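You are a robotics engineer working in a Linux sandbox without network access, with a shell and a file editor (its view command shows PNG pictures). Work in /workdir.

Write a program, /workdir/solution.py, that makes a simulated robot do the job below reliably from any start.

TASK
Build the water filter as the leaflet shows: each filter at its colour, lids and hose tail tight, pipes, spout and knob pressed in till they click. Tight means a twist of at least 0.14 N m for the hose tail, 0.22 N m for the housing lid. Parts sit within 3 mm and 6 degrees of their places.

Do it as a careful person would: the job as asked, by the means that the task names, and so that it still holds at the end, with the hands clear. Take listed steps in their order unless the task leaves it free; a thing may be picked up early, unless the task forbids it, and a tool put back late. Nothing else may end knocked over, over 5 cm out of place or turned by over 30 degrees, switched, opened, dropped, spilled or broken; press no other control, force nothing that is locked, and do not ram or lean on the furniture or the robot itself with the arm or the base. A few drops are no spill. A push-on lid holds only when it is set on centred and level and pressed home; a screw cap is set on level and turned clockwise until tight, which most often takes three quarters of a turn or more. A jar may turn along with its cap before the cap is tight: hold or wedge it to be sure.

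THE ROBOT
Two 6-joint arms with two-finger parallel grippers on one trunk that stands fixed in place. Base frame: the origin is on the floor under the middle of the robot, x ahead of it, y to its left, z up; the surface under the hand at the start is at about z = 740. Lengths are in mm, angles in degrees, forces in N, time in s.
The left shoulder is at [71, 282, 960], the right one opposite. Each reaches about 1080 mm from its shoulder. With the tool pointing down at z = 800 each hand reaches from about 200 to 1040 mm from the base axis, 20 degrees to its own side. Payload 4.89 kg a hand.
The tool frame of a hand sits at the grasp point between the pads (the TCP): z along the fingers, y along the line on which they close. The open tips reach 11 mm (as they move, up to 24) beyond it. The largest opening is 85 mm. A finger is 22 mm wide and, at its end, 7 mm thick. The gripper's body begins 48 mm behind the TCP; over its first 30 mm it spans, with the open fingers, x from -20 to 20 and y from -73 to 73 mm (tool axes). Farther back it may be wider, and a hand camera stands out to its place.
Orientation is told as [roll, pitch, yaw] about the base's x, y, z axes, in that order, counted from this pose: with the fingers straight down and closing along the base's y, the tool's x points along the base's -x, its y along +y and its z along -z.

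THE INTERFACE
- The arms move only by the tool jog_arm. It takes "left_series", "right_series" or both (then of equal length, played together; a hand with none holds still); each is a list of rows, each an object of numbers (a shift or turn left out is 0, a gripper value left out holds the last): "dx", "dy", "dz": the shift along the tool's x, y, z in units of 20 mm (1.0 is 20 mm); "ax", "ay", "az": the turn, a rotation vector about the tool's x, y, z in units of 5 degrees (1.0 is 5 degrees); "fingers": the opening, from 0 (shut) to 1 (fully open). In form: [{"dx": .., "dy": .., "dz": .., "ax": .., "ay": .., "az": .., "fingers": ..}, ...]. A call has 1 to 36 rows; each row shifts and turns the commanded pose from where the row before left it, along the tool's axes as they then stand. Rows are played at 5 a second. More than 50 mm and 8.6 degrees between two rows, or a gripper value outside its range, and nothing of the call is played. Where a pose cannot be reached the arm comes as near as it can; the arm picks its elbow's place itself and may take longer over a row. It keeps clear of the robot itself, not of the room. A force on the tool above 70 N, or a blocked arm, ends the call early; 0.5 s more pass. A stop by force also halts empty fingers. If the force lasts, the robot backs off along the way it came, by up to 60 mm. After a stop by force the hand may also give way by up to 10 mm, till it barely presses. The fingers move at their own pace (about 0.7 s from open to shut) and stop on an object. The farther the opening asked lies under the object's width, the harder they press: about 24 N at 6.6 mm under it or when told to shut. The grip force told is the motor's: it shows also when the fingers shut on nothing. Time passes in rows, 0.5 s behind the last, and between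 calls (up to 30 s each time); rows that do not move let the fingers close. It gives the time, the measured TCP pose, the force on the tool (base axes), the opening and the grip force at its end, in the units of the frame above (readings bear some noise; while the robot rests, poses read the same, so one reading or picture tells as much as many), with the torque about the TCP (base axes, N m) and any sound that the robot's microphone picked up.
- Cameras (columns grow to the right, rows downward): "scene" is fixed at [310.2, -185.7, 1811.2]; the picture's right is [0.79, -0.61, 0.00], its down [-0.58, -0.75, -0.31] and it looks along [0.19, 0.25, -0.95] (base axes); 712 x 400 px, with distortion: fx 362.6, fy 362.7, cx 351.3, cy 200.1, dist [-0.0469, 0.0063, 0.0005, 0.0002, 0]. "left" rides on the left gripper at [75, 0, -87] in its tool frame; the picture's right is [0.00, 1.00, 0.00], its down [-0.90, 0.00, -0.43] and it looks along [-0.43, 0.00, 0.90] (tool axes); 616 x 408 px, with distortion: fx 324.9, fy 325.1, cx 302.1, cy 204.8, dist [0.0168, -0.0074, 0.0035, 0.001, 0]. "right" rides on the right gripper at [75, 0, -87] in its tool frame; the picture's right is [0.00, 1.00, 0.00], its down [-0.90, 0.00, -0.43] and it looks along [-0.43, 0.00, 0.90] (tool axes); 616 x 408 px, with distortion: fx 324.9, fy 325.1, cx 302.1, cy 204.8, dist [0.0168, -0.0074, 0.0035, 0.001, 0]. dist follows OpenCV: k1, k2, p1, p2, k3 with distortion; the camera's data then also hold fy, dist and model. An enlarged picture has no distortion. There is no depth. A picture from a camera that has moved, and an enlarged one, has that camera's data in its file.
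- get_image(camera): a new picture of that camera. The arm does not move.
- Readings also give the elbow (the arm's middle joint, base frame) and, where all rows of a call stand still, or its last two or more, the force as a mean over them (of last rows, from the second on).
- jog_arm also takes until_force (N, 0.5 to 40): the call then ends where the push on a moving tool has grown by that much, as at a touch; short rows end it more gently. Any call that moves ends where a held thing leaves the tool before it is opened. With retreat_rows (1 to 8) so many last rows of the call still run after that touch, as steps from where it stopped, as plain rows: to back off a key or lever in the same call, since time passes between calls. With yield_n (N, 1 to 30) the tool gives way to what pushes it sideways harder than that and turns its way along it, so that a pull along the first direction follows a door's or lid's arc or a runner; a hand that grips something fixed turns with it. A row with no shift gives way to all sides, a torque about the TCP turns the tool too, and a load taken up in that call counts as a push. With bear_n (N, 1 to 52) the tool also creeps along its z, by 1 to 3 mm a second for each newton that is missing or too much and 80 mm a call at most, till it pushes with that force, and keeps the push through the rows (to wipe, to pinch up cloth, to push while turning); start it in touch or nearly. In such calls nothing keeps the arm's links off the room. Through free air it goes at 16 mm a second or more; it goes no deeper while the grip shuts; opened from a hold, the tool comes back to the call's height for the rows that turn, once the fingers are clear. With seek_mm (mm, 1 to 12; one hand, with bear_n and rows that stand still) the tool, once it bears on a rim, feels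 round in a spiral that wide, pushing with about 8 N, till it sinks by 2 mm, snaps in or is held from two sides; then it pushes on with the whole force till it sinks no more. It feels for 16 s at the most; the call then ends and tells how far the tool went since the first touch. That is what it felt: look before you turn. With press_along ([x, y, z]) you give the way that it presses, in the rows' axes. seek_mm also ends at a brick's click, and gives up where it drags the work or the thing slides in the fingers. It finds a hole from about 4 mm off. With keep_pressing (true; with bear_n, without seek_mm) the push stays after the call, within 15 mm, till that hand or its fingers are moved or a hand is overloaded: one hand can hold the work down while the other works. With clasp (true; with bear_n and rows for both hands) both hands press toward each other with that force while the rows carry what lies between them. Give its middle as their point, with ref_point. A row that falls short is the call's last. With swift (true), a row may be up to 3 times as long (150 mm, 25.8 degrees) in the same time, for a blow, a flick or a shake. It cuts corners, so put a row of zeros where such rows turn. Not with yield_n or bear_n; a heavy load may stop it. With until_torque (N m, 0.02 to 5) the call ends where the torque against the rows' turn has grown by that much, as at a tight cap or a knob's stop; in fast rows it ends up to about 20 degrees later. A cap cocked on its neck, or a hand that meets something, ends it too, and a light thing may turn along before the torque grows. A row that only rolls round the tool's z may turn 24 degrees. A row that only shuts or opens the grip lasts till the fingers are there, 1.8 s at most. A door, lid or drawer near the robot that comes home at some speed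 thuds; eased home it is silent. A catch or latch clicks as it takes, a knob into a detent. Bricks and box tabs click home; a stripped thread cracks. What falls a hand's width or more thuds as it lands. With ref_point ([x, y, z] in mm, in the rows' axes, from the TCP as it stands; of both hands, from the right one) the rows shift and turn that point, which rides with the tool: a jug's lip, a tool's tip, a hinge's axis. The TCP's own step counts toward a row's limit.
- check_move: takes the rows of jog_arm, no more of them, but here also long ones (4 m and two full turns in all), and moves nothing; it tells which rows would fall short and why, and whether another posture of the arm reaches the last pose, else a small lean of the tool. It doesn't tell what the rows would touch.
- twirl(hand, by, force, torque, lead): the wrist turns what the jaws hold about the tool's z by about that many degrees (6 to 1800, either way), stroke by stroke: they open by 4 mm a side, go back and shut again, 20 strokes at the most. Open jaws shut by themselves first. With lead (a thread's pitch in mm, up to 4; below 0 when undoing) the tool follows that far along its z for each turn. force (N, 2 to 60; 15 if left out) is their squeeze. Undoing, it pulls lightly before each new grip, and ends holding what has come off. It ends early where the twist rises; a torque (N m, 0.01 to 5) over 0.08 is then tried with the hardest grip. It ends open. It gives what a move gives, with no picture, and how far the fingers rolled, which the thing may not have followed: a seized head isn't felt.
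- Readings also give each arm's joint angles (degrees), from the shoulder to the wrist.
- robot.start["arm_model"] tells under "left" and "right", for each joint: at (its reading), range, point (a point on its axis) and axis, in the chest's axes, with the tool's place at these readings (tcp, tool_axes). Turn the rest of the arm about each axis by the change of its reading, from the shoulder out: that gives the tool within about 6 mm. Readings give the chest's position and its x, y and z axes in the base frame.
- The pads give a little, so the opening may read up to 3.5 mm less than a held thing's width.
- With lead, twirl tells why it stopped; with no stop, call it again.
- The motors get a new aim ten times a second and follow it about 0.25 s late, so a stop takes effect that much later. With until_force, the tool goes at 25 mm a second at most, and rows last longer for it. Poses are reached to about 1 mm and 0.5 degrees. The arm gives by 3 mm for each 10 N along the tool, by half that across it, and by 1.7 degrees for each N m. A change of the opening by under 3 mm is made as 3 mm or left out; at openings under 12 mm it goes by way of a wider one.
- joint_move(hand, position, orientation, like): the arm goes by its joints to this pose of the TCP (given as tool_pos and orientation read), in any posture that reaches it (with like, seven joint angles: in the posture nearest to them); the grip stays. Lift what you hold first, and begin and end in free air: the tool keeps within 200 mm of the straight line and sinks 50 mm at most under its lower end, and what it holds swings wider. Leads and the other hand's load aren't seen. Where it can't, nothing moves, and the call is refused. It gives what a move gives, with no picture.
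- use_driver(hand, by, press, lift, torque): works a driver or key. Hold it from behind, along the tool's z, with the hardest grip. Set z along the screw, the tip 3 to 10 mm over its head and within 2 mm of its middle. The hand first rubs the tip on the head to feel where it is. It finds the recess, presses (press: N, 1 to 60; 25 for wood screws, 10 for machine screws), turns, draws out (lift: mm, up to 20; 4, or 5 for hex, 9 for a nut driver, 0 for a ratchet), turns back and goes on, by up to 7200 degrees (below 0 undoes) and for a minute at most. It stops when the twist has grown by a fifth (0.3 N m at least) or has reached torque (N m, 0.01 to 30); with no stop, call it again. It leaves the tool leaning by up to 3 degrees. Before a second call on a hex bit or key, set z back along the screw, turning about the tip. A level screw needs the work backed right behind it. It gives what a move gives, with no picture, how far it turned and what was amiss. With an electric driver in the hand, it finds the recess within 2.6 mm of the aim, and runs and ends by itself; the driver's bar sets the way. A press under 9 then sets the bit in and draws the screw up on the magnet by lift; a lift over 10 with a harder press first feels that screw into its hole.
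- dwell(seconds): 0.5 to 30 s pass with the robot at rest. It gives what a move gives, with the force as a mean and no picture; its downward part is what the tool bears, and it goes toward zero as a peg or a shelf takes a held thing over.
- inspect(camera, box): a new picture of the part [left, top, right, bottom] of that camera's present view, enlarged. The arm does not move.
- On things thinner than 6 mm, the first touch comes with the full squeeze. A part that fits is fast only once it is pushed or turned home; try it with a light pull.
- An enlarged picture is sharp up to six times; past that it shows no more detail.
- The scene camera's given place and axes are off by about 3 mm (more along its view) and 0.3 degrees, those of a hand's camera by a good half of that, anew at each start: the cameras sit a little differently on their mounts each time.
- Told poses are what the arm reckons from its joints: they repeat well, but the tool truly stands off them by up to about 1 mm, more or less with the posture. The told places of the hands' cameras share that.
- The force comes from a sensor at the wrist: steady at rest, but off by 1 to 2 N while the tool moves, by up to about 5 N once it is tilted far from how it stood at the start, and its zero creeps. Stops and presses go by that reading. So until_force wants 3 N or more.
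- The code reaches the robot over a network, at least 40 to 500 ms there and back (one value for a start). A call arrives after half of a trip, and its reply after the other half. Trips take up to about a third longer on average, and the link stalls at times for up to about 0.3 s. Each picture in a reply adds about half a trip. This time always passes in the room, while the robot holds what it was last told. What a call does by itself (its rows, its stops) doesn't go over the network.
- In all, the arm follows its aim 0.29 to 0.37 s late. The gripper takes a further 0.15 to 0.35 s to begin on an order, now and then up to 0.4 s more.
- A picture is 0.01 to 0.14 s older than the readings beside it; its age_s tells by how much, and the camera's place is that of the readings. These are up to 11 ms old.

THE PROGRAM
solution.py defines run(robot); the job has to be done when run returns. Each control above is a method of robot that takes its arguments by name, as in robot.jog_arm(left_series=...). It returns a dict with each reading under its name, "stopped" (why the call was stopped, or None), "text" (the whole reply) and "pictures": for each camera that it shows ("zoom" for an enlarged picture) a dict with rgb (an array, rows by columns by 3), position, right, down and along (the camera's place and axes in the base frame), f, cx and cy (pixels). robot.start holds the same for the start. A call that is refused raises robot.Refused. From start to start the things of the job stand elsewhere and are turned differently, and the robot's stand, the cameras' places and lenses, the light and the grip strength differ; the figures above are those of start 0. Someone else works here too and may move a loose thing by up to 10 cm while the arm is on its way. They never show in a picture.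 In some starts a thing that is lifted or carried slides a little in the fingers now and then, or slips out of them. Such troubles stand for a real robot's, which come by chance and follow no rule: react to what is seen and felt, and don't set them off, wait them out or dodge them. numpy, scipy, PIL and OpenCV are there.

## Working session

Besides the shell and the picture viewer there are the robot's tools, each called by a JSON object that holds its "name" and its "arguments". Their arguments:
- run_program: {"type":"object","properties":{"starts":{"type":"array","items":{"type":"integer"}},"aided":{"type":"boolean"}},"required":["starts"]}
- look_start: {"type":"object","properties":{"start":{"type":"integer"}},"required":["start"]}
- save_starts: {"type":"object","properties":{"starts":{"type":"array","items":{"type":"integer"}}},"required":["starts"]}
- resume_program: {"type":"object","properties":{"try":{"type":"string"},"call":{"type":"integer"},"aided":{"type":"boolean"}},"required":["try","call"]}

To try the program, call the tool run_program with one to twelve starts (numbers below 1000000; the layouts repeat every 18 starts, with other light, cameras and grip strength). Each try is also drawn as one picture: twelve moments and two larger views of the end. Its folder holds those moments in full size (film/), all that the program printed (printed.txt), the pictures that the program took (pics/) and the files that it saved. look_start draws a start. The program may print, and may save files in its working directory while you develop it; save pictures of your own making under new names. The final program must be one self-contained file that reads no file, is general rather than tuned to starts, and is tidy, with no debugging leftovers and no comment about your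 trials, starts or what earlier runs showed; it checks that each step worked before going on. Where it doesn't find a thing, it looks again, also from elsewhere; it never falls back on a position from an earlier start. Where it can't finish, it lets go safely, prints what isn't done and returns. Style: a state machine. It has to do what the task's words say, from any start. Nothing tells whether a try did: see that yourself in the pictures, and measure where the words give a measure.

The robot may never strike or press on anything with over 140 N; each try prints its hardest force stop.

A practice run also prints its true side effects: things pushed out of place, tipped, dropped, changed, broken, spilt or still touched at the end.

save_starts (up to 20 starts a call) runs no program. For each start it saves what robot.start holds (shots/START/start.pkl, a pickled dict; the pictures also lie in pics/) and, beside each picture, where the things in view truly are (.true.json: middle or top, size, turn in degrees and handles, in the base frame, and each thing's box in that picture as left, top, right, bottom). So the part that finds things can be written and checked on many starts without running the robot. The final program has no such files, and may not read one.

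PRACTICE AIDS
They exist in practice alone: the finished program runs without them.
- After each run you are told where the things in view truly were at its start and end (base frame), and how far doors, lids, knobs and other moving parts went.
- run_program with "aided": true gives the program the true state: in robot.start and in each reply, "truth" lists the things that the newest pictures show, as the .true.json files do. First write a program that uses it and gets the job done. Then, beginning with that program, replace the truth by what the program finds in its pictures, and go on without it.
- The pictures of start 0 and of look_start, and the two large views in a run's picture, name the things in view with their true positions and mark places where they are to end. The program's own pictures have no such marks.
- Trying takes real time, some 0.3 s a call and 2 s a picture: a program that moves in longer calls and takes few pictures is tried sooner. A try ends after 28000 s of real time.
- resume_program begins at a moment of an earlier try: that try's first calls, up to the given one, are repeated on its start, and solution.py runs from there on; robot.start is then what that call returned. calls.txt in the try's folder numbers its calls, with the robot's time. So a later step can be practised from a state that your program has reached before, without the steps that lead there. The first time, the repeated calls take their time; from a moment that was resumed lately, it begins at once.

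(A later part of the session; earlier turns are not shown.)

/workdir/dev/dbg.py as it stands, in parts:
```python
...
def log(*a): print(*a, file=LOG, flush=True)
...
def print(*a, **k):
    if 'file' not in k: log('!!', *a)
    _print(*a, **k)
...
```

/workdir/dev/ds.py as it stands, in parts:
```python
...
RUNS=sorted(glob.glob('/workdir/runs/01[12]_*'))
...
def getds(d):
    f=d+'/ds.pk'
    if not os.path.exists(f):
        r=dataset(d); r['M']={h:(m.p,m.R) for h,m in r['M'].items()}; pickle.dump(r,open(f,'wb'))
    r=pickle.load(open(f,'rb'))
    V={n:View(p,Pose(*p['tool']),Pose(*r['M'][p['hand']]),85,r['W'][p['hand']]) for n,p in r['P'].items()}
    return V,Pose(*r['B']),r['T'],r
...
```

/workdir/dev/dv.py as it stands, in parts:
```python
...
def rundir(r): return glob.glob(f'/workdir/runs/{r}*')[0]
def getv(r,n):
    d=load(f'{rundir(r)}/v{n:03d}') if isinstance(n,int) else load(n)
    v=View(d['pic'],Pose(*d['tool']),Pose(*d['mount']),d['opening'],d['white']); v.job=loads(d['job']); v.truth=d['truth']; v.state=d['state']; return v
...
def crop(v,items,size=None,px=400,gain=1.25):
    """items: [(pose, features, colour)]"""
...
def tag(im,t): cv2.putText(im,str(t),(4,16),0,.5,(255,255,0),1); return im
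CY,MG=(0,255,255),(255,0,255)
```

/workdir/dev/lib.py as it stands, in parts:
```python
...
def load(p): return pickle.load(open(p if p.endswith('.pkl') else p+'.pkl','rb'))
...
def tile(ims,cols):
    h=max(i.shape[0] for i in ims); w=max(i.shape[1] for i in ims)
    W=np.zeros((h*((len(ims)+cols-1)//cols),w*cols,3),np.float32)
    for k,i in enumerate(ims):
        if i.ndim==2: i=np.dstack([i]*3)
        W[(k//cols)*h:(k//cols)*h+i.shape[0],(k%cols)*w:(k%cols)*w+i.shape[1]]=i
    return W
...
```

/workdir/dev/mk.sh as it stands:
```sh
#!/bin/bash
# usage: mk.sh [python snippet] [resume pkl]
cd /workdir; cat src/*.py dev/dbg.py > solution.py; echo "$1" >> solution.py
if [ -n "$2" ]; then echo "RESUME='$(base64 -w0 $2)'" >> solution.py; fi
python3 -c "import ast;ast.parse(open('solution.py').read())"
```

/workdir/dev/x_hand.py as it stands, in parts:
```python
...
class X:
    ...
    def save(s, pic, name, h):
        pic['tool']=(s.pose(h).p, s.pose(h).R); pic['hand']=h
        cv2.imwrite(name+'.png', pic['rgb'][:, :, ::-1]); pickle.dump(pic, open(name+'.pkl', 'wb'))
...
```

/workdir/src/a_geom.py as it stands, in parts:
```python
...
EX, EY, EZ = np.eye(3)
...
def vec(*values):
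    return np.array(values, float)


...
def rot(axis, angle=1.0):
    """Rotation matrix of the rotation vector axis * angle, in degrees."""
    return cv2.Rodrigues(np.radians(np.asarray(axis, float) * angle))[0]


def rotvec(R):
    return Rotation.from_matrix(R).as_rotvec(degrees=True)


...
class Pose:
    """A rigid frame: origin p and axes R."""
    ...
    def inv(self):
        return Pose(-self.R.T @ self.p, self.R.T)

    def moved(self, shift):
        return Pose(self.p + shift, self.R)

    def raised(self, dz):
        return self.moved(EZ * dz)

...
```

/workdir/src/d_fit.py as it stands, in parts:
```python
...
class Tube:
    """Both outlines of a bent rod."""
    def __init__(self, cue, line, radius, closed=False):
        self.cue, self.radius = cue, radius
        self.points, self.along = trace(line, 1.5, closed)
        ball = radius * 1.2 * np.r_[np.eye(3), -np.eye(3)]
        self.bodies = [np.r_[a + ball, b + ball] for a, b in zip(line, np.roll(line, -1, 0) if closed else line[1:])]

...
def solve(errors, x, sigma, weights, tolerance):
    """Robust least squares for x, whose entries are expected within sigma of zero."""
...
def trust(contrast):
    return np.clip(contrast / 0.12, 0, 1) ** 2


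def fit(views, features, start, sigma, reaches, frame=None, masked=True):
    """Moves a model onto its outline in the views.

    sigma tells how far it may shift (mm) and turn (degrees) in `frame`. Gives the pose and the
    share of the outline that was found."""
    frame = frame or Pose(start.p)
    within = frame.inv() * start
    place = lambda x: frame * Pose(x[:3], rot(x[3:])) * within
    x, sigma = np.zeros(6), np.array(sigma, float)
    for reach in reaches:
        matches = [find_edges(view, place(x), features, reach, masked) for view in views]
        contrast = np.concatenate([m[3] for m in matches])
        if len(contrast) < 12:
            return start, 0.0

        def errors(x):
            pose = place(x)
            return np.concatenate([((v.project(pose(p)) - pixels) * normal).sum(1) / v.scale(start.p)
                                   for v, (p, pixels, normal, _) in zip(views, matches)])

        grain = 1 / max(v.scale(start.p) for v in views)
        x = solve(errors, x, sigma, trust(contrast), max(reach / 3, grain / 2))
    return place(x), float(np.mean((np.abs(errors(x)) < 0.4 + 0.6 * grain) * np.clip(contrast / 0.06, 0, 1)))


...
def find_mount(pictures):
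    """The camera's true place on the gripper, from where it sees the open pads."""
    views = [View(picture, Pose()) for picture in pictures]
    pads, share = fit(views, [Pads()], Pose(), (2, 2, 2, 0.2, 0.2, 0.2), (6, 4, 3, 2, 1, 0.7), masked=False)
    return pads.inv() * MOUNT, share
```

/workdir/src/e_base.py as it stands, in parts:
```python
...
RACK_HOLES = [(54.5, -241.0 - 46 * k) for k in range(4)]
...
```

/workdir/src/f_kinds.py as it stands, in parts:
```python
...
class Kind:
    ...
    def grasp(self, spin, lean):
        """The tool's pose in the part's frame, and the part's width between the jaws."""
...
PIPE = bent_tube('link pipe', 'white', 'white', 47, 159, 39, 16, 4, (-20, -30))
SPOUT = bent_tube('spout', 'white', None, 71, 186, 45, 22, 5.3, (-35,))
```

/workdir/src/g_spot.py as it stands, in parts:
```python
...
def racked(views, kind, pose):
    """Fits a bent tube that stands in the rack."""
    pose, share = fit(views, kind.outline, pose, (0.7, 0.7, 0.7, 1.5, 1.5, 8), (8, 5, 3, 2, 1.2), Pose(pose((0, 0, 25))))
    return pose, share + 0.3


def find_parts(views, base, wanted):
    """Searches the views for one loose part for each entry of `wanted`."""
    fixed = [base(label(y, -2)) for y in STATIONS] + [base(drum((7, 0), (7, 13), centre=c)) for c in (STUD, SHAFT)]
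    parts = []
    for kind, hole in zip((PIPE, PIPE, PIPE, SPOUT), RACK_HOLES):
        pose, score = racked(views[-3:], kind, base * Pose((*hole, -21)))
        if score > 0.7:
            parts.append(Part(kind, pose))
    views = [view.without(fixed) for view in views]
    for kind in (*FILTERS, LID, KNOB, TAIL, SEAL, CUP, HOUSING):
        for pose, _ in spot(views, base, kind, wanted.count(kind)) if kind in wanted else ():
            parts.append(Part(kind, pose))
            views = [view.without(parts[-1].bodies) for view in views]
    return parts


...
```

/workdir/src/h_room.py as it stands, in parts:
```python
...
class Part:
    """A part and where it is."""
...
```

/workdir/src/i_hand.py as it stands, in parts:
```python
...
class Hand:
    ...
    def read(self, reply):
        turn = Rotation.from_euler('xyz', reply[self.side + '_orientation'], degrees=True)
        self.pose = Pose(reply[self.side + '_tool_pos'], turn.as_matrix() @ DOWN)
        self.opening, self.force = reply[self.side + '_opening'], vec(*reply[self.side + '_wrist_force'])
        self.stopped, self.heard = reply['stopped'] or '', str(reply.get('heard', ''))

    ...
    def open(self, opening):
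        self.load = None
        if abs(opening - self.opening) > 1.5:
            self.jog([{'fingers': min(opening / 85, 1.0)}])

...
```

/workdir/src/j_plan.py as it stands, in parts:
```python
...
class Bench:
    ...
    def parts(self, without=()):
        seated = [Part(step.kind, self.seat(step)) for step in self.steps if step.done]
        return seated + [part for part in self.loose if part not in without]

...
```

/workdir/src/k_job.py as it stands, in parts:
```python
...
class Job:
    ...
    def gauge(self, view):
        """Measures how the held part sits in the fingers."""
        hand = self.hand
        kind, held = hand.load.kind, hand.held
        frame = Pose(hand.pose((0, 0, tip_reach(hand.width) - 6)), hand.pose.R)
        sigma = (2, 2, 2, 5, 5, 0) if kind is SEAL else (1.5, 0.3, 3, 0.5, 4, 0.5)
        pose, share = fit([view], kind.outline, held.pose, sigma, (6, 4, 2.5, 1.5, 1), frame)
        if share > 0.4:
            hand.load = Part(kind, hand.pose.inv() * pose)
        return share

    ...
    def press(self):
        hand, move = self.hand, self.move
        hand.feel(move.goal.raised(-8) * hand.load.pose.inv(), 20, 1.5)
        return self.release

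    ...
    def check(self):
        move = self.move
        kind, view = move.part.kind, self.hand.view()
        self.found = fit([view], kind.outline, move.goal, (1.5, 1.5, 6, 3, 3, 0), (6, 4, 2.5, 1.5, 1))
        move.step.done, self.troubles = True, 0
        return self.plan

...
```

View /workdir/dev/v.png

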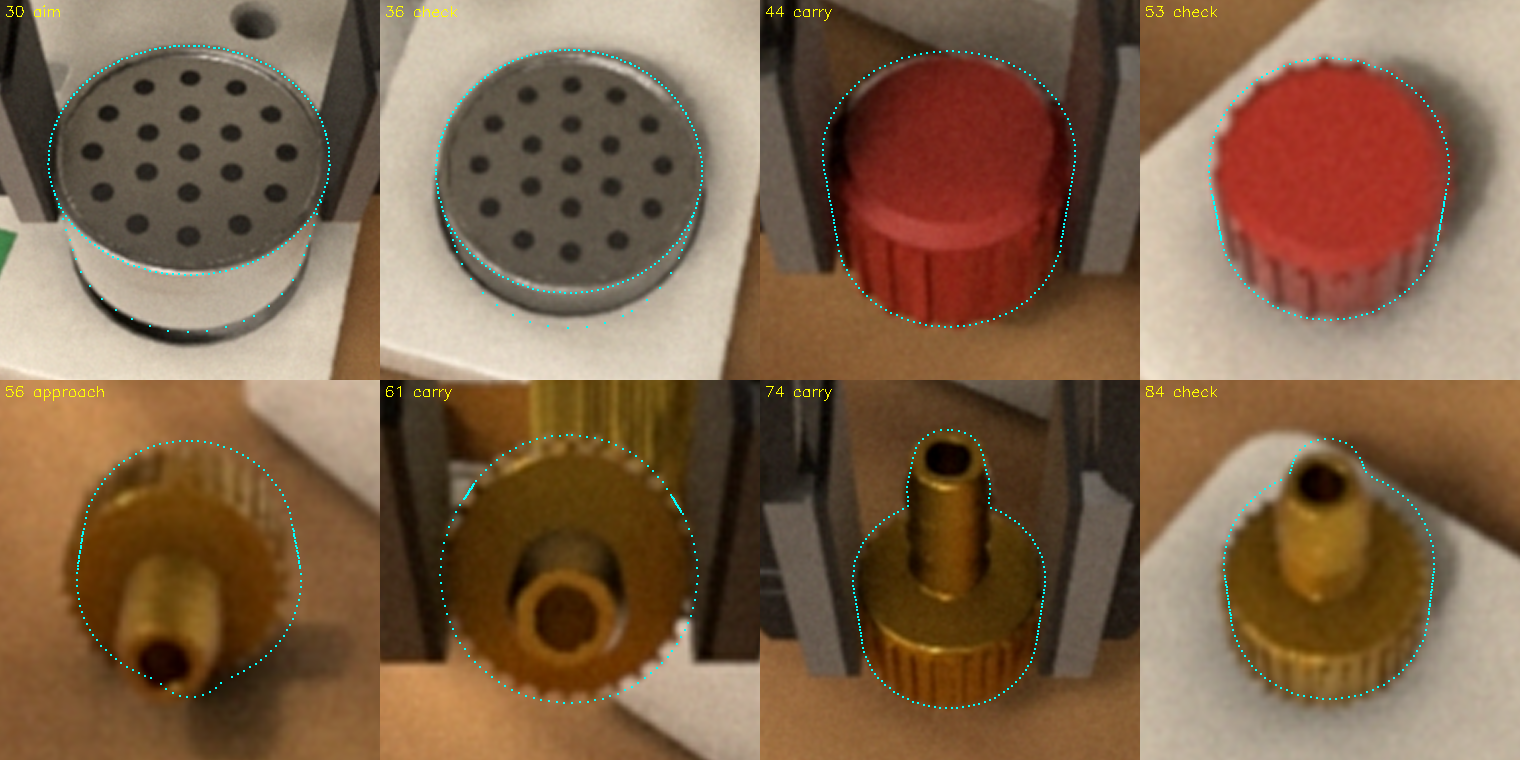

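```bash
cd /workdir; python3 - <<'E'
s=open('src/d_fit.py').read()
s=s.replace('''    share of the outline that was found."""
    frame = frame or Pose(start.p)
    within = frame.inv() * start
    place = lambda x: frame * Pose(x[:3], rot(x[3:])) * within
    x, sigma = np.zeros(6), np.array(sigma, float)''','''    share of the outline that was found. The whole outline may also look a little swollen or shrunk."""
    frame = frame or Pose(start.p)
    inner = frame.inv() * start
    place = lambda x: frame * Pose(x[:3], rot(x[3:6])) * inner
    x, sigma = np.zeros(7), vec(*sigma, swell)''')
s=s.replace("def fit(views, features, start, sigma, reaches, frame=None, masked=True):","def fit(views, features, start, sigma, reaches, frame=None, masked=True, swell=0.3):")
s=s.replace("""                                   for v, (p, pixels, normal, _) in zip(views, matches)])
""","""                                   for v, (p, pixels, normal, _) in zip(views, matches)]) + x[6]
""")
s=s.replace("x = solve(errors, x, sigma, trust(contrast), max(reach / 3, grain / 2))","weights = trust(contrast) * min(1, 70 * len(views) / len(contrast))\n        x = solve(errors, x, sigma, weights, max(reach / 3, grain / 2))")
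s=s.replace("(6, 4, 3, 2, 1, 0.7), masked=False)","(6, 4, 3, 2, 1, 0.7), masked=False, swell=0)")
open('src/d_fit.py','w').write(s)
E
cat > dev/t7.py <<'E'
exec(open('/workdir/dev/dv.py').read())
vs=[getv('014',n) for n in (16,18,20)]; j=getv('014',23).job; B=j.bench.base
for v in vs: v.camera=v.tool*j.hands[1].mount
ims=[]
P=[(k,B*Pose((*h,-21))) for k,h in zip((PIPE,PIPE,PIPE,SPOUT),RACK_HOLES)]
R=[racked(vs,k,p) for k,p in P]
for (k,p),(q,s) in zip(P,R): print(round(s,2),(q.p-p.p).round(1),rotvec(q.R@p.R.T).round(1))
for v in vs: ims.append(crop(v,[(P[1][1],PIPE.outline,None)]+[(q,k.outline,CY) for (k,_),(q,s) in zip(P,R)],size=300,px=520,gain=1.1))
save(tile(ims,3))
E
python3 dev/t7.py
```

```text
0.76 [-0.9  0.2  0.9] [-0.  -0.7  0.1]
0.66 [-0.3 -0.1 -0.1] [-0.7  0.   0.5]
0.83 [0.  0.6 0.3] [-0.2 -0.5  0.8]
0.81 [ 0.2  0.1 -0. ] [-0.  -0.8  0.2]
```

View /workdir/dev/v.png

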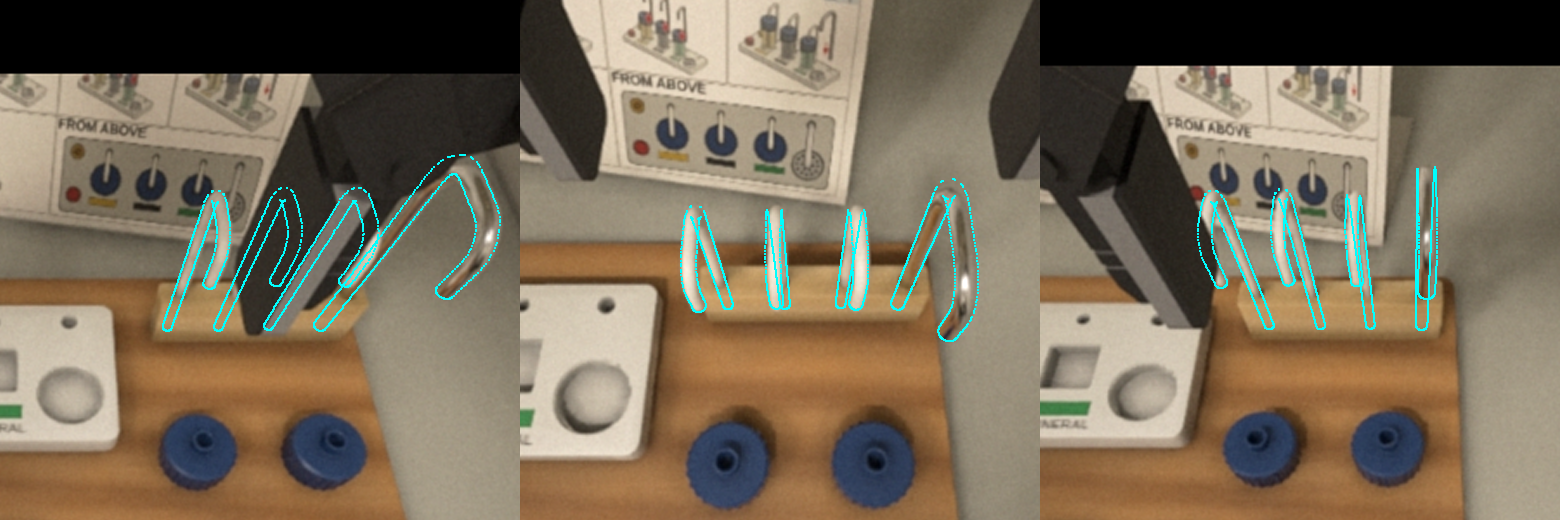

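```bash
cd /workdir; python3 - <<'E'
s=open('src/g_spot.py').read()
s=s.replace('''    pose, share = fit(views, kind.outline, pose, (0.7, 0.7, 0.7, 1.5, 1.5, 8), (8, 5, 3, 2, 1.2), Pose(pose((0, 0, 25))))
    return pose, share + 0.3''','''    tube = kind.silhouette
    above = Tube(None, np.r_[[EZ * 45], tube.line[1:]], tube.radius)
    pose, share = fit(views, [above], pose, (0.5, 0.5, 0.5, 1, 1, 6), (6, 4, 3, 2, 1.2), Pose(pose(EZ * 22)))
    return pose, share + 0.25''')
open('src/g_spot.py','w').write(s)
s=open('src/d_fit.py').read()
s=s.replace("        self.cue, self.radius = cue, radius\n","        self.cue, self.line, self.radius = cue, line, radius\n")
open('src/d_fit.py','w').write(s)
s=open('src/k_job.py').read()
s=s.replace("(1.5, 0.3, 3, 0.5, 4, 0.5)","(0.5, 0.2, 3, 0.3, 0.02 * kind.size, 0.3)").replace("move.goal.raised(-8) * hand.load.pose.inv(), 20, 1.5","move.goal.raised(-14) * hand.load.pose.inv(), 20, 1.5")
s=s.replace("(1.5, 1.5, 6, 3, 3, 0)","(0.6, 0.6, 6, 2, 2, 0)")
open('src/k_job.py','w').write(s)
E
cat > dev/t8.py <<'E'
exec(open('/workdir/dev/ds.py').read().rsplit("if __name__",1)[0])
for d in RUNS:
    V,B,T,r=getds(d); vs=[V[n] for n in ('R0','R1','R2')]; o=[]
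    for k,h in zip((PIPE,PIPE,PIPE,SPOUT),RACK_HOLES):
        p=B*Pose((*h,-21)); q,s=racked(vs,k,p); o.append(f'{s:.2f}/{racked(vs,k,p.moved(EY*23))[1]:.2f} {rotvec(q.R@p.R.T).round(1)}')
    print(*o)
E
python3 dev/t8.py; python3 dev/t1.py | cut -c1-250; dev/mk.sh ""
```

```text
0.97/0.59 [ 0.1  0.3 -0.2] 1.05/0.61 [-0.4 -0.5  1. ] 0.96/0.52 [-0.   0.1  0.5] 0.78/0.46 [-0.1  1.1  0.3]
0.95/0.48 [-0.2 -0.6  0.2] 0.83/0.55 [-1.3 -0.9  2. ] 0.84/0.44 [-0.3 -0.5  0.3] 0.82/0.40 [-0.7  0.3  2.6]
0.93/0.52 [-0.1 -0.9  0.6] 0.99/0.53 [-0.9 -2.2  1.7] 0.97/0.50 [-0.3 -0.7  0.8] 0.76/0.46 [-0.7  0.3  3. ]
0.93/0.53 [ 0.2 -0.7 -0.1] 0.95/0.61 [-0.1 -0.6  0.3] 0.95/0.43 [ 0.1 -0.5  0.2] 0.79/0.42 [ 0.7  0.1 -1.2]
0.88/0.45 [-0.5 -1.4  0.5] 0.70/0.48 [-1.1 -1.9  1.1] 0.80/0.46 [-0.4 -0.7 -1. ] 0.75/0.42 [-1.  -0.1  2.8]
1.00/0.47 [ 0.2 -0.9 -0. ] 0.94/0.53 [-0.7 -1.8  2. ] 0.85/0.43 [ 0.1 -0.7 -0.4] 0.79/0.39 [0.1 0.9 1.3]
0.97/0.55 [ 0.6 -1.1 -0.3] 0.96/0.63 [ 0.3 -0.8  0.6] 0.89/0.53 [ 0.6 -0.7 -0.1] 0.75/0.53 [ 0.2 -1.5 -2.4]
0.79/0.48 [ 1.  -1.9  0.2] 1.03/0.49 [-0.1 -1.3  0.6] 0.93/0.46 [ 0.4 -0.7  0.2] 0.68/0.46 [-0.1 -1.2 -2.1]
0.98/0.58 [ 0.1 -0.8  0. ] 0.97/0.64 [-0.3 -1.3  0.7] 0.95/0.59 [-0.1 -0.4  0.3] 0.85/0.47 [ 0.2 -0.4  0.2]
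0.86/0.48 [-0.  -1.7  0.4] 0.89/0.50 [-0.8 -2.5  2. ] 0.97/0.44 [-0.2 -1.3  0.3] 0.72/0.40 [-0.3  0.5  2.8]
1.00/0.53 [ 0.4 -0.4 -0.1] 0.95/0.61 [-0.5 -1.1  1.5] 0.81/0.51 [ 0.1 -0.7 -0.1] 0.82/0.55 [ 0.6 -0.3 -0.2]
_start19 8.4 sed 1.28 car 1.23 min 1.31 lid 1.03 [[-96. -10.  -2.] t0/0 y0] lid 1.02 lid 1.07 kno 1.29 hos 1.12 sea 1.29 sea 1.29 sea 1.33 dri 1.35 hou 1.12 hou 1.05 hou 0.98
start116 8.7 sed 1.33 car 1.19 min 1.31 lid 1.17 [[-119.    4.    1.] t2/0 y0] lid 1.15 lid 0.98 kno 1.34 hos 1.22 sea 1.36 sea 1.31 sea 1.32 dri 1.41 hou 1.00 hou 1.00 hou 0.92
start135 9.8 sed 1.33 car 1.29 min 1.38 lid 1.20 lid 1.12 [[-130.   70.    3.] t0/17 y0] lid 1.05 kno 1.39 hos 1.19 sea 1.34 sea 1.38 sea 1.31 dri 1.38 hou 1.10 hou 1.11 hou 0.95
start155 10.0 sed 1.34 car 1.25 min 1.33 lid 1.06 lid 1.09 [[-105.  -59.    0.] t3/0 y0] lid 1.08 kno 1.38 hos 1.10 sea 1.33 sea 1.30 sea 1.22 dri 1.38 hou 1.21 hou 0.91 hou 0.90
start175 8.4 sed 1.28 car 1.22 min 1.30 lid 1.10 [[-96.  67.   5.] t0/16 y0] lid 1.19 lid 0.98 kno 1.36 hos 1.22 sea 1.35 sea 1.33 sea 1.27 dri 1.39 hou 1.06 hou 1.10 hou 0.88
start196 9.3 sed 1.25 car 1.25 min 1.33 lid 1.25 lid 1.06 lid 1.20 [[-110.   12.   -0.] t15/20 y0] kno 1.40 hos 1.23 sea 1.38 sea 1.34 sea 1.36 dri 1.38 hou 1.22 hou 1.10 hou 0.94
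_start20 9.2 sed 1.31 car 1.19 min 1.26 lid 1.06 [[-155.  -39.   -1.] t13/0 y0] lid 1.00 lid 1.04 kno 1.31 hos 0.99 sea 1.27 sea 1.20 sea 1.13 dri 1.26 hou 1.22 hou 1.12 hou 1.16
_start39 10.3 sed 1.29 car 1.25 min 1.27 lid 1.03 [[-119.   -7.    0.] t0/0 y0] lid 0.98 lid 0.98 kno 1.22 hos 1.14 sea 1.13 sea 1.10 sea 1.09 dri 1.24 hou 1.04 hou 1.06 [[-1. -0.  0.] t0/0 y6] hou 0.83
_start58 9.6 sed 1.30 car 1.27 min 1.35 lid 1.07 [[-96. -10.  -0.] t0/0 y0] lid 1.10 lid 1.01 kno 1.35 hos 1.14 sea 1.39 sea 1.34 sea 1.37 dri 1.39 hou 1.15 hou 1.17 hou 1.10
_start77 11.5 sed 1.38 car 1.26 min 1.31 lid 1.04 [[-112.  -12.    1.] t0/0 y0] lid 1.02 lid 1.01 kno 1.40 hos 1.21 sea 1.36 sea 1.37 sea 1.33 dri 1.36 hou 1.19 hou 1.17 hou 0.90
_start96 10.1 sed 1.33 car 1.23 min 1.35 lid 1.02 [[-77. -41.  -1.] t0/0 y0] lid 1.02 lid 1.07 kno 1.29 hos 1.26 sea 1.30 sea 1.28 sea 1.28 dri 1.33 hou 1.15 hou 1.14 hou 1.08
```

```bash
cd /workdir; python3 - <<'E'
s=open('src/g_spot.py').read()
s=s.replace("(0.5, 0.5, 0.5, 1, 1, 6), (6, 4, 3, 2, 1.2)","(0.3, 0.3, 0.2, 0.15, 0.05, 2), (4, 3, 2, 1.2)")
s=s.replace('''    parts = []
    for kind, hole in zip((PIPE, PIPE, PIPE, SPOUT), RACK_HOLES):
        pose, score = racked(views[-3:], kind, base * Pose((*hole, -21)))
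        if score > 0.7:
            parts.append(Part(kind, pose))
''','''    parts = []
    for kind, holes in ((PIPE, RACK_HOLES[:3]), (SPOUT, RACK_HOLES[3:])):
        fits = [racked(views[-3:], kind, base * Pose((*hole, -21), rot(EY, -0.7))) for hole in holes]
        fits.sort(key=lambda found: -found[1])
        parts += [Part(kind, pose) for pose, score in fits[:wanted.count(kind)] if score > 0.6]
''')
open('src/g_spot.py','w').write(s)
E
dev/mk.sh ""
```

```text
(no output)
```

{"name": "run_program", "arguments": {"starts": [201,218,223], "aided": true}}

```text
start 201: the program ran to its end; ended at 1202 s after 575 calls; force stops 0; side effects: none; picture: runs/015_start201/film.png
truly, at the start (base frame, mm): drip cup middle [458.0, -173.0, 763.0], turned -179.0 degrees; filter housing middle [671.0, 247.0, 802.0], turned -62.0 degrees; sediment filter middle [553.0, 143.0, 798.0], turned 25.0 degrees; housing seal middle [431.0, 85.0, 761.0], turned -90.0 degrees; filter housing middle [571.0, 401.0, 766.0], turned 160.0 degrees; carbon filter middle [482.0, 151.0, 798.0], turned 12.0 degrees; housing seal middle [416.0, -268.0, 761.0], turned -90.0 degrees; filter housing middle [360.0, 309.0, 802.0], turned -153.0 degrees; mineral filter middle [689.0, 158.0, 798.0], turned 47.0 degrees; housing seal middle [416.0, -352.0, 761.0], turned -90.0 degrees; hose tail middle [446.0, 5.0, 767.0], turned -90.0 degrees; flow knob middle [448.0, -63.0, 760.0], turned 22.0 degrees; housing lid middle [511.0, -330.0, 768.0], turned -90.0 degrees; link pipe middle [611.0, -321.0, 835.0], turned -90.0 degrees; housing lid middle [511.0, -430.0, 768.0], turned -90.0 degrees; link pipe middle [611.0, -367.0, 835.0], turned -90.0 degrees
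truly, at the end (base frame, mm): drip cup middle [558.0, -230.0, 773.0], turned 166.0 degrees; filter housing middle [581.0, -80.0, 812.0], turned -90.0 degrees; sediment filter middle [580.0, 4.0, 826.0], turned 12.0 degrees; housing seal middle [581.0, -81.0, 852.0], turned -70.0 degrees; filter housing middle [581.0, -165.0, 812.0], turned 0.0 degrees; carbon filter middle [581.0, -80.0, 826.0], turned -18.0 degrees; housing seal middle [581.0, 5.0, 852.0], turned -57.0 degrees; filter housing middle [581.0, 5.0, 812.0], turned -179.0 degrees; mineral filter middle [580.0, -166.0, 826.0], turned 31.0 degrees; housing seal middle [580.0, -165.0, 852.0], turned -66.0 degrees; hose tail middle [623.0, 62.0, 792.0], turned -90.0 degrees; flow knob middle [549.0, 62.0, 785.0], turned 36.0 degrees; housing lid middle [581.0, -80.0, 871.0], turned -64.0 degrees; link pipe middle [591.0, 4.0, 855.0], turned -90.0 degrees; housing lid middle [581.0, -165.0, 871.0], turned -88.0 degrees; link pipe middle [590.0, -82.0, 855.0], turned -90.0 degrees
Trouble: the housing is not between the fingers.
The link pipe is not where it was; looking again.
The link pipe is not where it was; looking again.
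The link pipe is not where it was; looking again.
The link pipe is not where it was; looking again.
The link pipe is not where it was; looking again.
The link pipe is not where it was; looking again.
The link pipe is not where it was; looking again.
The link pipe is not where it was; looking again.
The link pipe is not where it was; looking again.
The link pipe is not where it was; looking again.

start 218: the program ran to its end; ended at 1262 s after 467 calls; force stops 0; side effects: none; picture: runs/015_start218/film.png
truly, at the start (base frame, mm): drip cup middle [664.0, 100.0, 763.0], turned -64.0 degrees; filter housing middle [920.0, 373.0, 802.0], turned 26.0 degrees; sediment filter middle [789.0, 272.0, 798.0], turned -90.0 degrees; housing seal middle [681.0, 185.0, 761.0], turned -90.0 degrees; filter housing middle [736.0, 387.0, 802.0], turned 173.0 degrees; carbon filter middle [711.0, 253.0, 798.0], turned 26.0 degrees; housing seal middle [666.0, -168.0, 761.0], turned -90.0 degrees; filter housing middle [647.0, 344.0, 802.0], turned -151.0 degrees; mineral filter middle [860.0, 228.0, 798.0], turned 116.0 degrees; housing seal middle [666.0, -252.0, 761.0], turned -90.0 degrees; hose tail middle [737.0, 171.0, 763.0], turned 148.0 degrees; flow knob middle [669.0, -28.0, 760.0], turned -4.0 degrees; housing lid middle [770.0, -232.0, 768.0], turned -63.0 degrees; link pipe middle [861.0, -221.0, 835.0], turned -90.0 degrees; housing lid middle [761.0, -330.0, 768.0], turned -90.0 degrees; link pipe middle [861.0, -267.0, 835.0], turned -90.0 degrees
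truly, at the end (base frame, mm): drip cup middle [808.0, -130.0, 773.0], turned -79.0 degrees; filter housing middle [831.0, 105.0, 812.0], turned 1.0 degrees; sediment filter middle [830.0, 105.0, 826.0], turned -103.0 degrees; housing seal middle [830.0, 105.0, 852.0], turned -112.0 degrees; filter housing middle [831.0, -65.0, 812.0], turned 91.0 degrees; filter housing middle [831.0, 20.0, 812.0], turned -179.0 degrees; hose tail middle [873.0, 162.0, 792.0], turned 143.0 degrees; flow knob middle [799.0, 162.0, 785.0], turned 11.0 degrees; housing lid middle [831.0, 105.0, 871.0], turned -16.0 degrees; link pipe middle [840.0, 18.0, 856.0], turned -90.0 degrees; housing lid middle [831.0, 20.0, 871.0], turned -84.0 degrees; link pipe middle [854.0, 105.0, 842.0], turned -90.0 degrees; housing lid middle [831.0, -65.0, 871.0], turned -176.0 degrees; link pipe middle [840.0, -67.0, 855.0], turned -90.0 degrees; swan spout middle [755.0, -99.0, 773.0], turned -160.0 degrees
Trouble: no hose tail is in sight and in reach.
Trouble: the right hand finds no clear way.
The link pipe is not where it was; looking again.

start 223: the program ran to its end; ended at 900 s after 368 calls; force stops 0; side effects: none; picture: runs/015_start223/film.png
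truly, at the start (base frame, mm): drip cup middle [497.0, -69.0, 763.0], turned -93.0 degrees; filter housing middle [740.0, 346.0, 802.0], turned 154.0 degrees; sediment filter middle [596.0, 254.0, 798.0], turned -146.0 degrees; housing seal middle [481.0, 185.0, 761.0], turned -90.0 degrees; filter housing middle [640.0, 370.0, 802.0], turned -176.0 degrees; carbon filter middle [497.0, 272.0, 798.0], turned -90.0 degrees; housing seal middle [466.0, -168.0, 761.0], turned -90.0 degrees; filter housing middle [548.0, 366.0, 802.0], turned -96.0 degrees; mineral filter middle [677.0, 242.0, 798.0], turned -112.0 degrees; housing seal middle [466.0, -252.0, 761.0], turned -90.0 degrees; hose tail middle [473.0, 78.0, 763.0], turned 16.0 degrees; flow knob middle [529.0, -11.0, 760.0], turned 8.0 degrees; housing lid middle [550.0, -236.0, 768.0], turned -169.0 degrees; link pipe middle [661.0, -221.0, 835.0], turned -90.0 degrees; housing lid middle [561.0, -330.0, 768.0], turned -90.0 degrees; link pipe middle [661.0, -267.0, 835.0], turned -90.0 degrees
truly, at the end (base frame, mm): drip cup middle [607.0, -130.0, 773.0], turned -108.0 degrees; filter housing middle [630.0, 20.0, 812.0], turned 91.0 degrees; sediment filter middle [631.0, 106.0, 826.0], turned -157.0 degrees; housing seal middle [630.0, 105.0, 852.0], turned -105.0 degrees; filter housing middle [630.0, 105.0, 812.0], turned -180.0 degrees; carbon filter middle [630.0, 21.0, 826.0], turned -120.0 degrees; housing seal middle [631.0, 21.0, 852.0], turned -114.0 degrees; filter housing middle [630.0, -65.0, 812.0], turned -179.0 degrees; mineral filter middle [630.0, -66.0, 826.0], turned -141.0 degrees; housing seal middle [630.0, -65.0, 852.0], turned -116.0 degrees; hose tail middle [672.0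, 162.0, 792.0], turned -58.0 degrees; flow knob middle [598.0, 162.0, 785.0], turned 8.0 degrees; housing lid middle [630.0, 105.0, 871.0], turned -156.0 degrees; link pipe middle [605.0, 173.0, 775.0], turned 153.0 degrees; housing lid middle [630.0, -65.0, 871.0], turned -91.0 degrees; link pipe middle [626.0, 85.0, 778.0], turned 84.0 degrees
The hose tail is not where it was; looking again.
```

```bash
cd /workdir; cat > dev/sum.py <<'E'
import sys,glob,re
# one line per move
for d in sorted(glob.glob(f'/workdir/runs/{sys.argv[1]}*')):
    print('==',d[-12:]); line=''
    for l in open(d+'/log.txt'):
        l=l.rstrip()
        if 'APPROACH' in l:
            print(line) if line else 0
            m=re.match(r'(\[\d+\]) APPROACH (.*) (left|right) spin (\S+) lean (\S+) cost (\S+) drop \S+ (\S+)',l); line=f"{m[1]} {m[2][:4]} {m[3][0]}{m[5]}{'~' if m[7]=='aside' else ''}"
        elif l.startswith('!!'): line+=' '+l[:60]
        elif l.startswith('    sight'): line+=' S'+l.split()[1]
        elif l.startswith('    gauge'):
            m=re.match(r'\s+gauge (\S+) vs nominal \[(.*?)\] \[(.*?)\]',l); a=m[2].split(', '); b=m[3].split(', '); line+=f' G{m[1]}({a[0]},{a[2]},{b[1]})'
        elif l.startswith('    find_seat'): line+=' B'+l.split()[1]
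        elif re.match(r'\[\d+\] (PRESS|SCREW|RELEASE) gap',l): line+=' '+l.split()[1][0]+l.split()[3]
        elif 'seek_mm' in l: line+=' SEEK'
        elif l.startswith('    check'):
            m=re.match(r'\s+check (\S+) \[(.*?)\] (\S+)',l); line+=f" C{m[1]}({m[2].replace(' ','')},t{m[3]})"
        if "'heard'" in l: line+=' <'+re.search(r"'heard': ([^}]*)",l)[1][:30]+'>'
    print(line)
E
python3 dev/sum.py 015 | cut -c1-200
```

```text
== 015_start201
[20] drip r0 S1.37 G0.76(-0.3,-1.3,0.6) G0.46(-0.2,-1.5,0.6) B0.99 R-1.2 C0.23(0.1,0.1,0.8,t0.4)
[35] knob r0 S1.43 G0.88(0.1,-0.5,0.0) G0.88(0.2,-0.5,-0.0) B1.0 P0.9 <'snap', 'stopped in row 9 (rig> R-0.5 C1.00(-0.1,0.2,-0.7,t0.2)
[51] hose r0 S1.28 G0.93(0.0,-0.7,0.1) G0.84(0.0,-0.5,0.3) B0.98 S3.2 C0.96(0.1,-0.1,-1.8,t0.8)
[69] hous r0 S1.19 G0.74(-0.2,-0.4,0.1) G0.48(-0.8,-0.6,0.6) B0.99 R-0.4 C0.41(-0.0,0.1,-0.4,t0.3)
[85] hous l0 S1.21 G0.63(-1.4,0.9,1.0) G0.31(-1.4,0.9,1.0) B0.99 R2.4 C0.29(0.1,-0.0,0.8,t0.4)
[101] hous l-55~ S0.86 G0.16(0.0,0.0,0.0) !! Trouble: the housing is not between the fingers.
[129] hous r45~ S1.02 G0.76(-0.2,0.6,-0.2) G0.64(7.3,-1.2,-4.4) G0.62(7.4,-1.4,-4.5) R1.2
[145] hous r0 S1.05 G0.89(0.1,-0.3,-0.0) G0.43(1.6,-0.6,-1.1) B0.99 SEEK R-0.9 C0.44(0.1,0.0,1.0,t0.5)
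[160] sedi r0 S1.34 G0.97(0.6,0.2,-0.4) G0.88(-0.0,0.3,-0.0) B1.0 R8.7 C0.74(-0.1,0.2,-0.2,t0.5)
[175] carb r0 S1.39 G0.98(0.6,-0.4,-0.4) G0.86(0.1,-0.4,-0.1) B0.98 R7.5 C0.80(0.2,-0.5,-0.7,t0.5)
[189] mine r0 S1.39 G0.98(1.2,-0.7,-0.6) G0.88(0.6,-0.9,-0.2) B0.97 R5.7 C0.74(0.0,0.1,-0.8,t0.3)
[203] seal r0 S1.43 G1.0(-0.8,0.7,-0.2) G1.0(-0.9,0.8,-0.3) B0.99 R25.5 C0.70(-0.4,0.1,9.2,t2.0)
[219] seal r0 S1.43 G0.99(-0.9,1.0,0.2) G1.0(-1.1,1.2,1.0) B1.0 R26.0 C0.66(-0.2,-0.8,-0.1,t0.9)
[234] seal r0 S1.42 G0.99(-1.1,0.8,-0.2) G0.99(-1.3,0.8,-0.0) B1.0 R26.2 C0.58(-0.1,-0.2,8.4,t1.5)
[249] lid r0 S1.22 G0.92(0.3,1.3,-1.0) G0.85(0.3,1.3,-1.2) B0.99 S7.2 C0.84(0.4,-0.0,0.7,t0.3)
[267] lid r0 S1.24 G0.75(-0.2,1.7,0.8) G0.72(-0.2,1.8,0.9) B1.0 S7.5 C0.90(-0.2,0.2,-0.1,t0.5)
[284] lid r0 S1.20 G0.92(0.2,1.2,-1.1) G0.86(0.2,1.3,-1.2) B1.0 S7.5 C0.88(-0.0,0.2,0.4,t0.6)
[301] link r-20 S0.59 !! The link pipe is not where it was; looking again.
[321] link r-20 S0.62 !! The link pipe is not where it was; looking again.
[341] link r-20 S0.65 !! The link pipe is not where it was; looking again.
[361] link r-20 S0.63 !! The link pipe is not where it was; looking again.
[381] link r-20 S0.69 !! The link pipe is not where it was; looking again.
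[401] link r-20 S0.69 !! The link pipe is not where it was; looking again.
[421] link r-20 S0.66 !! The link pipe is not where it was; looking again.
[441] link r-20 S0.57 !! The link pipe is not where it was; looking again.
[461] link r-20 S0.69 !! The link pipe is not where it was; looking again.
[481] link r-20 S0.64 !! The link pipe is not where it was; looking again.
[501] link r-20 S0.94 G0.54(4.9,0.3,-1.9) G0.5(11.3,0.6,-4.3) B1.0 G0.51(13.5,1.6,-5.2) B0.99 P15.5 R15.3 C0.44(-0.2,-0.2,-2.0,t3.4)
[519] link r-20 S0.80 G0.48(4.6,0.3,-1.8) G0.47(9.9,0.9,-3.8) B0.95 G0.52(14.4,1.5,-5.5) B0.93 G0.52(14.1,1.5,-5.4) B0.96 P14.9 R14.9 C0.50(-0.1,-0.2,-2.1,t3.2)
[538] link r-20 S0.78 G0.44(3.3,0.1,-1.3) G0.44(2.5,-0.2,-0.9) B0.96 P1.6 <'snap', 'stopped in row 10 (ri> R0.2 C0.36(0.0,0.0,-0.6,t0.6)
[554] spou r-35 S0.96 G0.57(-0.7,-1.6,0.6) G0.53(1.9,-2.0,-0.1) B0.95 G0.6(-4.1,-2.8,2.0) B0.96 G0.46(-21.4,-3.0,7.8) B0.92 P-2.9 R-14.4 C0.28(-0.0,0.0,-2.8,t1.6)
== 015_start218
[18] drip r0 S1.35 G0.89(0.1,-0.1,-0.1) G0.32(0.1,-0.1,-0.1) B0.95 R0.8 C0.31(-0.0,0.0,-2.1,t0.2)
[33] knob l0 S1.44 G0.9(0.0,-1.0,0.0) G0.89(0.1,-1.0,-0.0) B1.0 P0.7 <'snap'> R-3.7 C1.00(0.0,0.2,-0.1,t0.7) !! Trouble: no hose tail is in sight and in reach.
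[70] hose r-90~ S1.36 G0.92(-0.2,0.1,-0.2) G0.85(0.2,0.2,-0.2) R-0.5
[84] hose l-45~ S1.12 G0.81(-0.4,0.5,-0.1) G0.81(-0.4,0.7,-0.3) R1.8
[99] mine l0~ S1.42 G0.96(1.1,1.3,-0.6) G0.97(1.2,1.1,-0.5) R1.4
[113] hose l0 S1.34 G0.92(-0.1,-1.0,0.2) G0.89(-0.1,-1.1,0.6) B1.0 S3.3 C0.88(0.0,-0.0,-2.1,t0.5)
[132] hous l0 S1.26 G0.57(0.5,0.4,-0.4) G0.41(-0.4,0.5,0.2) B0.98 R0.4 C0.37(0.1,0.0,0.9,t0.6)
[147] hous l0 S1.26 G0.85(0.1,-0.2,-0.1) G0.48(-0.2,-0.2,0.1) B0.95 R0.5 C0.38(0.1,-0.1,1.5,t0.8)
[161] hous l-10 S1.12 G0.72(-0.8,0.8,0.5) G0.45(-1.4,-0.8,1.0) B1.0 R0.3 C0.29(0.0,-0.0,-0.4,t0.5)
[175] sedi l0 S1.31 G0.85(0.5,0.9,-0.2) G0.89(0.9,0.9,-0.5) B0.99 R7.2 C0.87(-0.1,-0.2,-0.1,t0.6)
[190] carb l0 S1.40 G0.98(0.6,-0.0,-0.4) G0.88(0.2,0.0,-0.1) B0.99 R7.7 C0.84(0.3,0.2,-0.6,t0.5)
[204] mine l-10 S1.42 G0.98(1.4,1.2,-0.9) G0.98(1.9,0.5,-1.2) B0.98 R8.1 C0.72(-0.1,-0.1,-1.2,t0.5)
[218] seal l0 S1.43 G0.99(-0.2,2.2,0.1) G0.98(-0.2,2.1,-0.0) B1.0 R25.2 C0.49(0.1,-0.0,7.7,t0.9)
[234] seal l0 S1.42 G0.99(-0.3,0.3,-0.3) G0.98(-0.6,0.7,0.9) B0.99 R26.1 C0.66(0.1,-0.1,8.3,t1.6)
[249] seal r0 S1.42 G0.97(-0.6,0.6,-0.5) G0.99(-0.8,0.7,0.2) B0.98 R26.0 C0.48(0.1,0.1,8.7,t0.7)
[266] lid r0~ S1.22 G0.81(0.4,0.7,-1.1) G0.82(0.5,0.7,-1.2) R1.3
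[280] lid l0 S1.25 G0.81(0.0,1.0,-0.0) G0.72(-0.0,0.9,-0.1) B1.0 S10.3 C0.84(0.3,-0.4,0.1,t0.8)
[299] lid r-10~ S1.13 G0.73(-0.3,1.0,0.3) G0.73(-0.3,0.9,0.5) R1.2
[313] lid l0 S1.24 G0.79(0.3,1.0,-0.9) G0.83(0.4,0.8,-1.0) B1.0 S6.8 C0.91(0.2,-0.2,-0.6,t0.9)
[331] lid r0 S1.26 G0.77(0.2,1.5,-0.6) G0.78(0.1,-0.1,-1.1) B0.99 S8.8 C0.88(0.1,0.3,-0.0,t0.8)
[349] link r-20 S0.90 G0.55(2.5,0.4,-1.0) !! Trouble: the right hand finds no clear way.
[375] link r-20 S0.68 !! The link pipe is not where it was; looking again.
[393] link r-20 S0.81 G0.25(0.0,0.0,0.0) G0.26(0.0,0.0,0.0) B0.87 G0.24(0.0,0.0,0.0) B0.86 P2.3 <'snap', 'stopped in row 8 (rig> R1.2 C0.33(0.0,-0.0,-0.3,t0.4)
[411] link r-20 S0.86 G0.58(3.0,-0.3,-1.1) G0.44(9.1,0.0,-3.4) B0.91 G0.5(14.1,1.0,-5.4) B0.85 G0.52(17.0,1.6,-6.5) B0.91 P14.5 R14.2 C0.71(-0.1,-0.5,-2.0,t3.1)
[430] link r-20 S0.77 G0.49(2.8,0.3,-1.1) G0.37(2.8,0.3,-1.1) B0.92 P13.0 R13.2 C0.74(-0.2,0.3,-3.9,t2.4)
[446] spou r-35 S1.01 G0.66(-3.8,1.5,1.1) G0.57(-8.6,0.3,2.8) B0.92 G0.59(-4.8,0.3,1.6) B0.93 G0.56(-1.5,0.8,0.6) B0.97 P14.6 R14.7 C0.28(0.2,0.0,9.1,t0.9)
== 015_start223
[20] drip r0 S1.38 G0.79(0.1,1.0,-0.3) G0.4(0.1,-0.2,-0.2) B0.86 R-0.2 C0.23(0.0,-0.1,0.7,t0.5)
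[35] knob r0 S1.40 G0.82(0.1,0.4,-0.0) G0.85(0.2,0.0,-0.1) B0.96 P1.0 <'snap', 'stopped in row 9 (rig> R-0.2 C1.00(-0.1,0.1,0.6,t0.5)
[51] hose r-45~ S0.04 !! The hose tail is not where it was; looking again.
[71] hose r-55~ S1.29 G0.74(-0.5,0.4,-0.0) G0.77(-0.6,0.5,-0.0) R2.2
[85] hose r0 S1.27 G0.95(-0.2,-2.2,0.2) G0.85(-0.4,-2.2,0.7) B0.9 S2.1 C0.96(-0.1,0.1,-2.2,t0.7)
[102] hous l0 S1.23 G0.87(-0.1,1.0,0.1) G0.54(0.6,-0.9,-0.5) B0.95 G0.54(0.5,-1.0,-0.4) B1.0 R-0.8 C0.42(0.2,0.1,1.5,t1.3)
[120] hous l0 S0.79 G0.46(-1.0,-1.8,0.7) G0.35(-1.0,-1.8,0.7) B1.0 R-1.3 C0.37(-0.0,-0.1,-0.3,t0.6)
[134] hous l0 S1.21 G0.69(-0.1,-0.0,0.1) G0.41(-0.5,-1.4,0.3) B0.99 R-0.6 C0.31(-0.0,-0.1,-0.0,t0.4)
[148] sedi l0 S1.34 G0.86(0.6,-1.8,-0.4) G0.89(-0.1,-1.8,-0.0) B0.99 R7.1 C0.81(0.2,0.4,-0.1,t1.2)
[163] carb l0 S1.42 G0.98(-0.3,-0.1,0.1) G0.89(-0.8,-0.0,0.4) B1.0 R7.8 C0.90(0.2,0.1,-1.1,t0.2)
[177] mine l0 S1.42 G0.98(0.5,-1.2,-0.4) G0.89(-0.1,-1.1,-0.1) B0.99 R7.2 C0.76(-0.0,-0.1,-1.8,t0.3)
[191] seal l0 S1.43 G0.99(-0.5,1.4,-0.8) G1.0(-0.6,1.4,-0.8) B1.0 R24.9 C0.55(0.1,0.2,7.2,t0.9)
[207] seal l0 S1.43 G0.99(-0.6,0.9,-0.4) G0.97(-0.9,1.3,0.9) B0.99 R25.8 C0.46(0.2,-0.0,6.5,t0.7)
[222] seal l0 S1.43 G0.99(-0.5,0.5,-0.4) G0.95(-0.7,0.7,-0.2) B0.96 R26.3 C0.67(0.1,-0.0,7.4,t1.1)
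[237] lid l0 S1.20 G0.81(0.1,0.2,-0.9) G0.77(0.2,0.1,-1.2) B1.0 S13.3 C0.88(-0.1,-0.1,0.3,t0.8)
[255] lid r0 S1.27 G0.89(0.1,0.3,-0.7) G0.87(-0.0,0.3,-0.6) B0.93 S7.4 C0.94(-0.2,0.3,-0.1,t0.6)
[274] lid r0 S1.21 G0.85(0.3,1.0,-0.9) G0.85(0.3,0.8,-0.9) B0.9 S7.9 C0.88(0.1,0.3,1.3,t0.6)
[291] link r-20 S0.85 G0.58(3.9,0.2,-1.5) G0.4(9.0,1.6,-3.6) B0.88 G0.47(9.6,6.0,-4.2) B0.86 G0.46(10.9,6.8,-4.8) B0.88 P21.5 R21.4 C0.16(-0.0,-0.0,-0.3,t0.7)
[311] link r-20 S0.91 G0.52(2.7,0.0,-1.0) G0.47(9.1,1.4,-3.6) B0.84 G0.55(10.5,5.5,-4.4) B0.84 G0.56(13.1,6.4,-5.6) B0.85 P20.8 R20.6 C0.17(-0.0,-0.0,-0.1,t0.7)
[330] link r-20 S0.90 G0.52(2.3,-0.9,-0.8) G0.42(-0.3,-0.9,0.2) B0.99 P1.8 <'snap', 'stopped in row 7 (rig> R0.6 C0.39(0.0,-0.0,-0.9,t0.5)
[347] spou r-35 S0.74 G0.57(-4.7,0.4,1.4) G0.56(-1.9,0.5,0.6) B0.98 G0.61(-7.8,-0.8,2.6) B0.96 G0.57(-3.2,-0.8,1.2) B0.98 P14.0 R14.0 C0.29(0.0,0.0,0.5,t1.1)
```

```bash
cd /workdir; cat > dev/t6.py <<'E'
exec(open('/workdir/dev/dv.py').read())
# usage: t6.py run px cols n n n...   (nominal pose cyan, current estimate magenta)
ims=[]; run=sys.argv[1]; px=int(sys.argv[2]); cols=int(sys.argv[3])
for n in sys.argv[4:]:
    if '_' in n: run=n; continue
    raw=n.endswith('r'); n=int(n.rstrip('r'))
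    n=min(k for k in (int(f[-7:-4]) for f in glob.glob(rundir(run)+'/v*.pkl')) if k>=n)
    v=getv(run,n); j=v.job; m=j.move; k=m.part.kind
    p=v.tool*m.grasp.inv() if j.hand.load else m.goal if v.state not in ('approach','grasp') else m.part.pose
    ims.append(tag(crop(v,[(p,k.outline,None if raw else CY)],px=px,gain=1.1),f'{n} {v.state}'))
save(tile(ims,cols))
E
grep -n "get_image" runs/015_start223/log.txt | awk '$2>290 && $2<370{printf "%s ",$2}'; python3 dev/t6.py 015_start223 400 4 292r 297r 300r 346r 348r 353r 356r 358r
```

```text
291 294 299 301 303 305 311 313 318 320 322 324 330 333 338 340 347 350 355 357 359 361 367 
```

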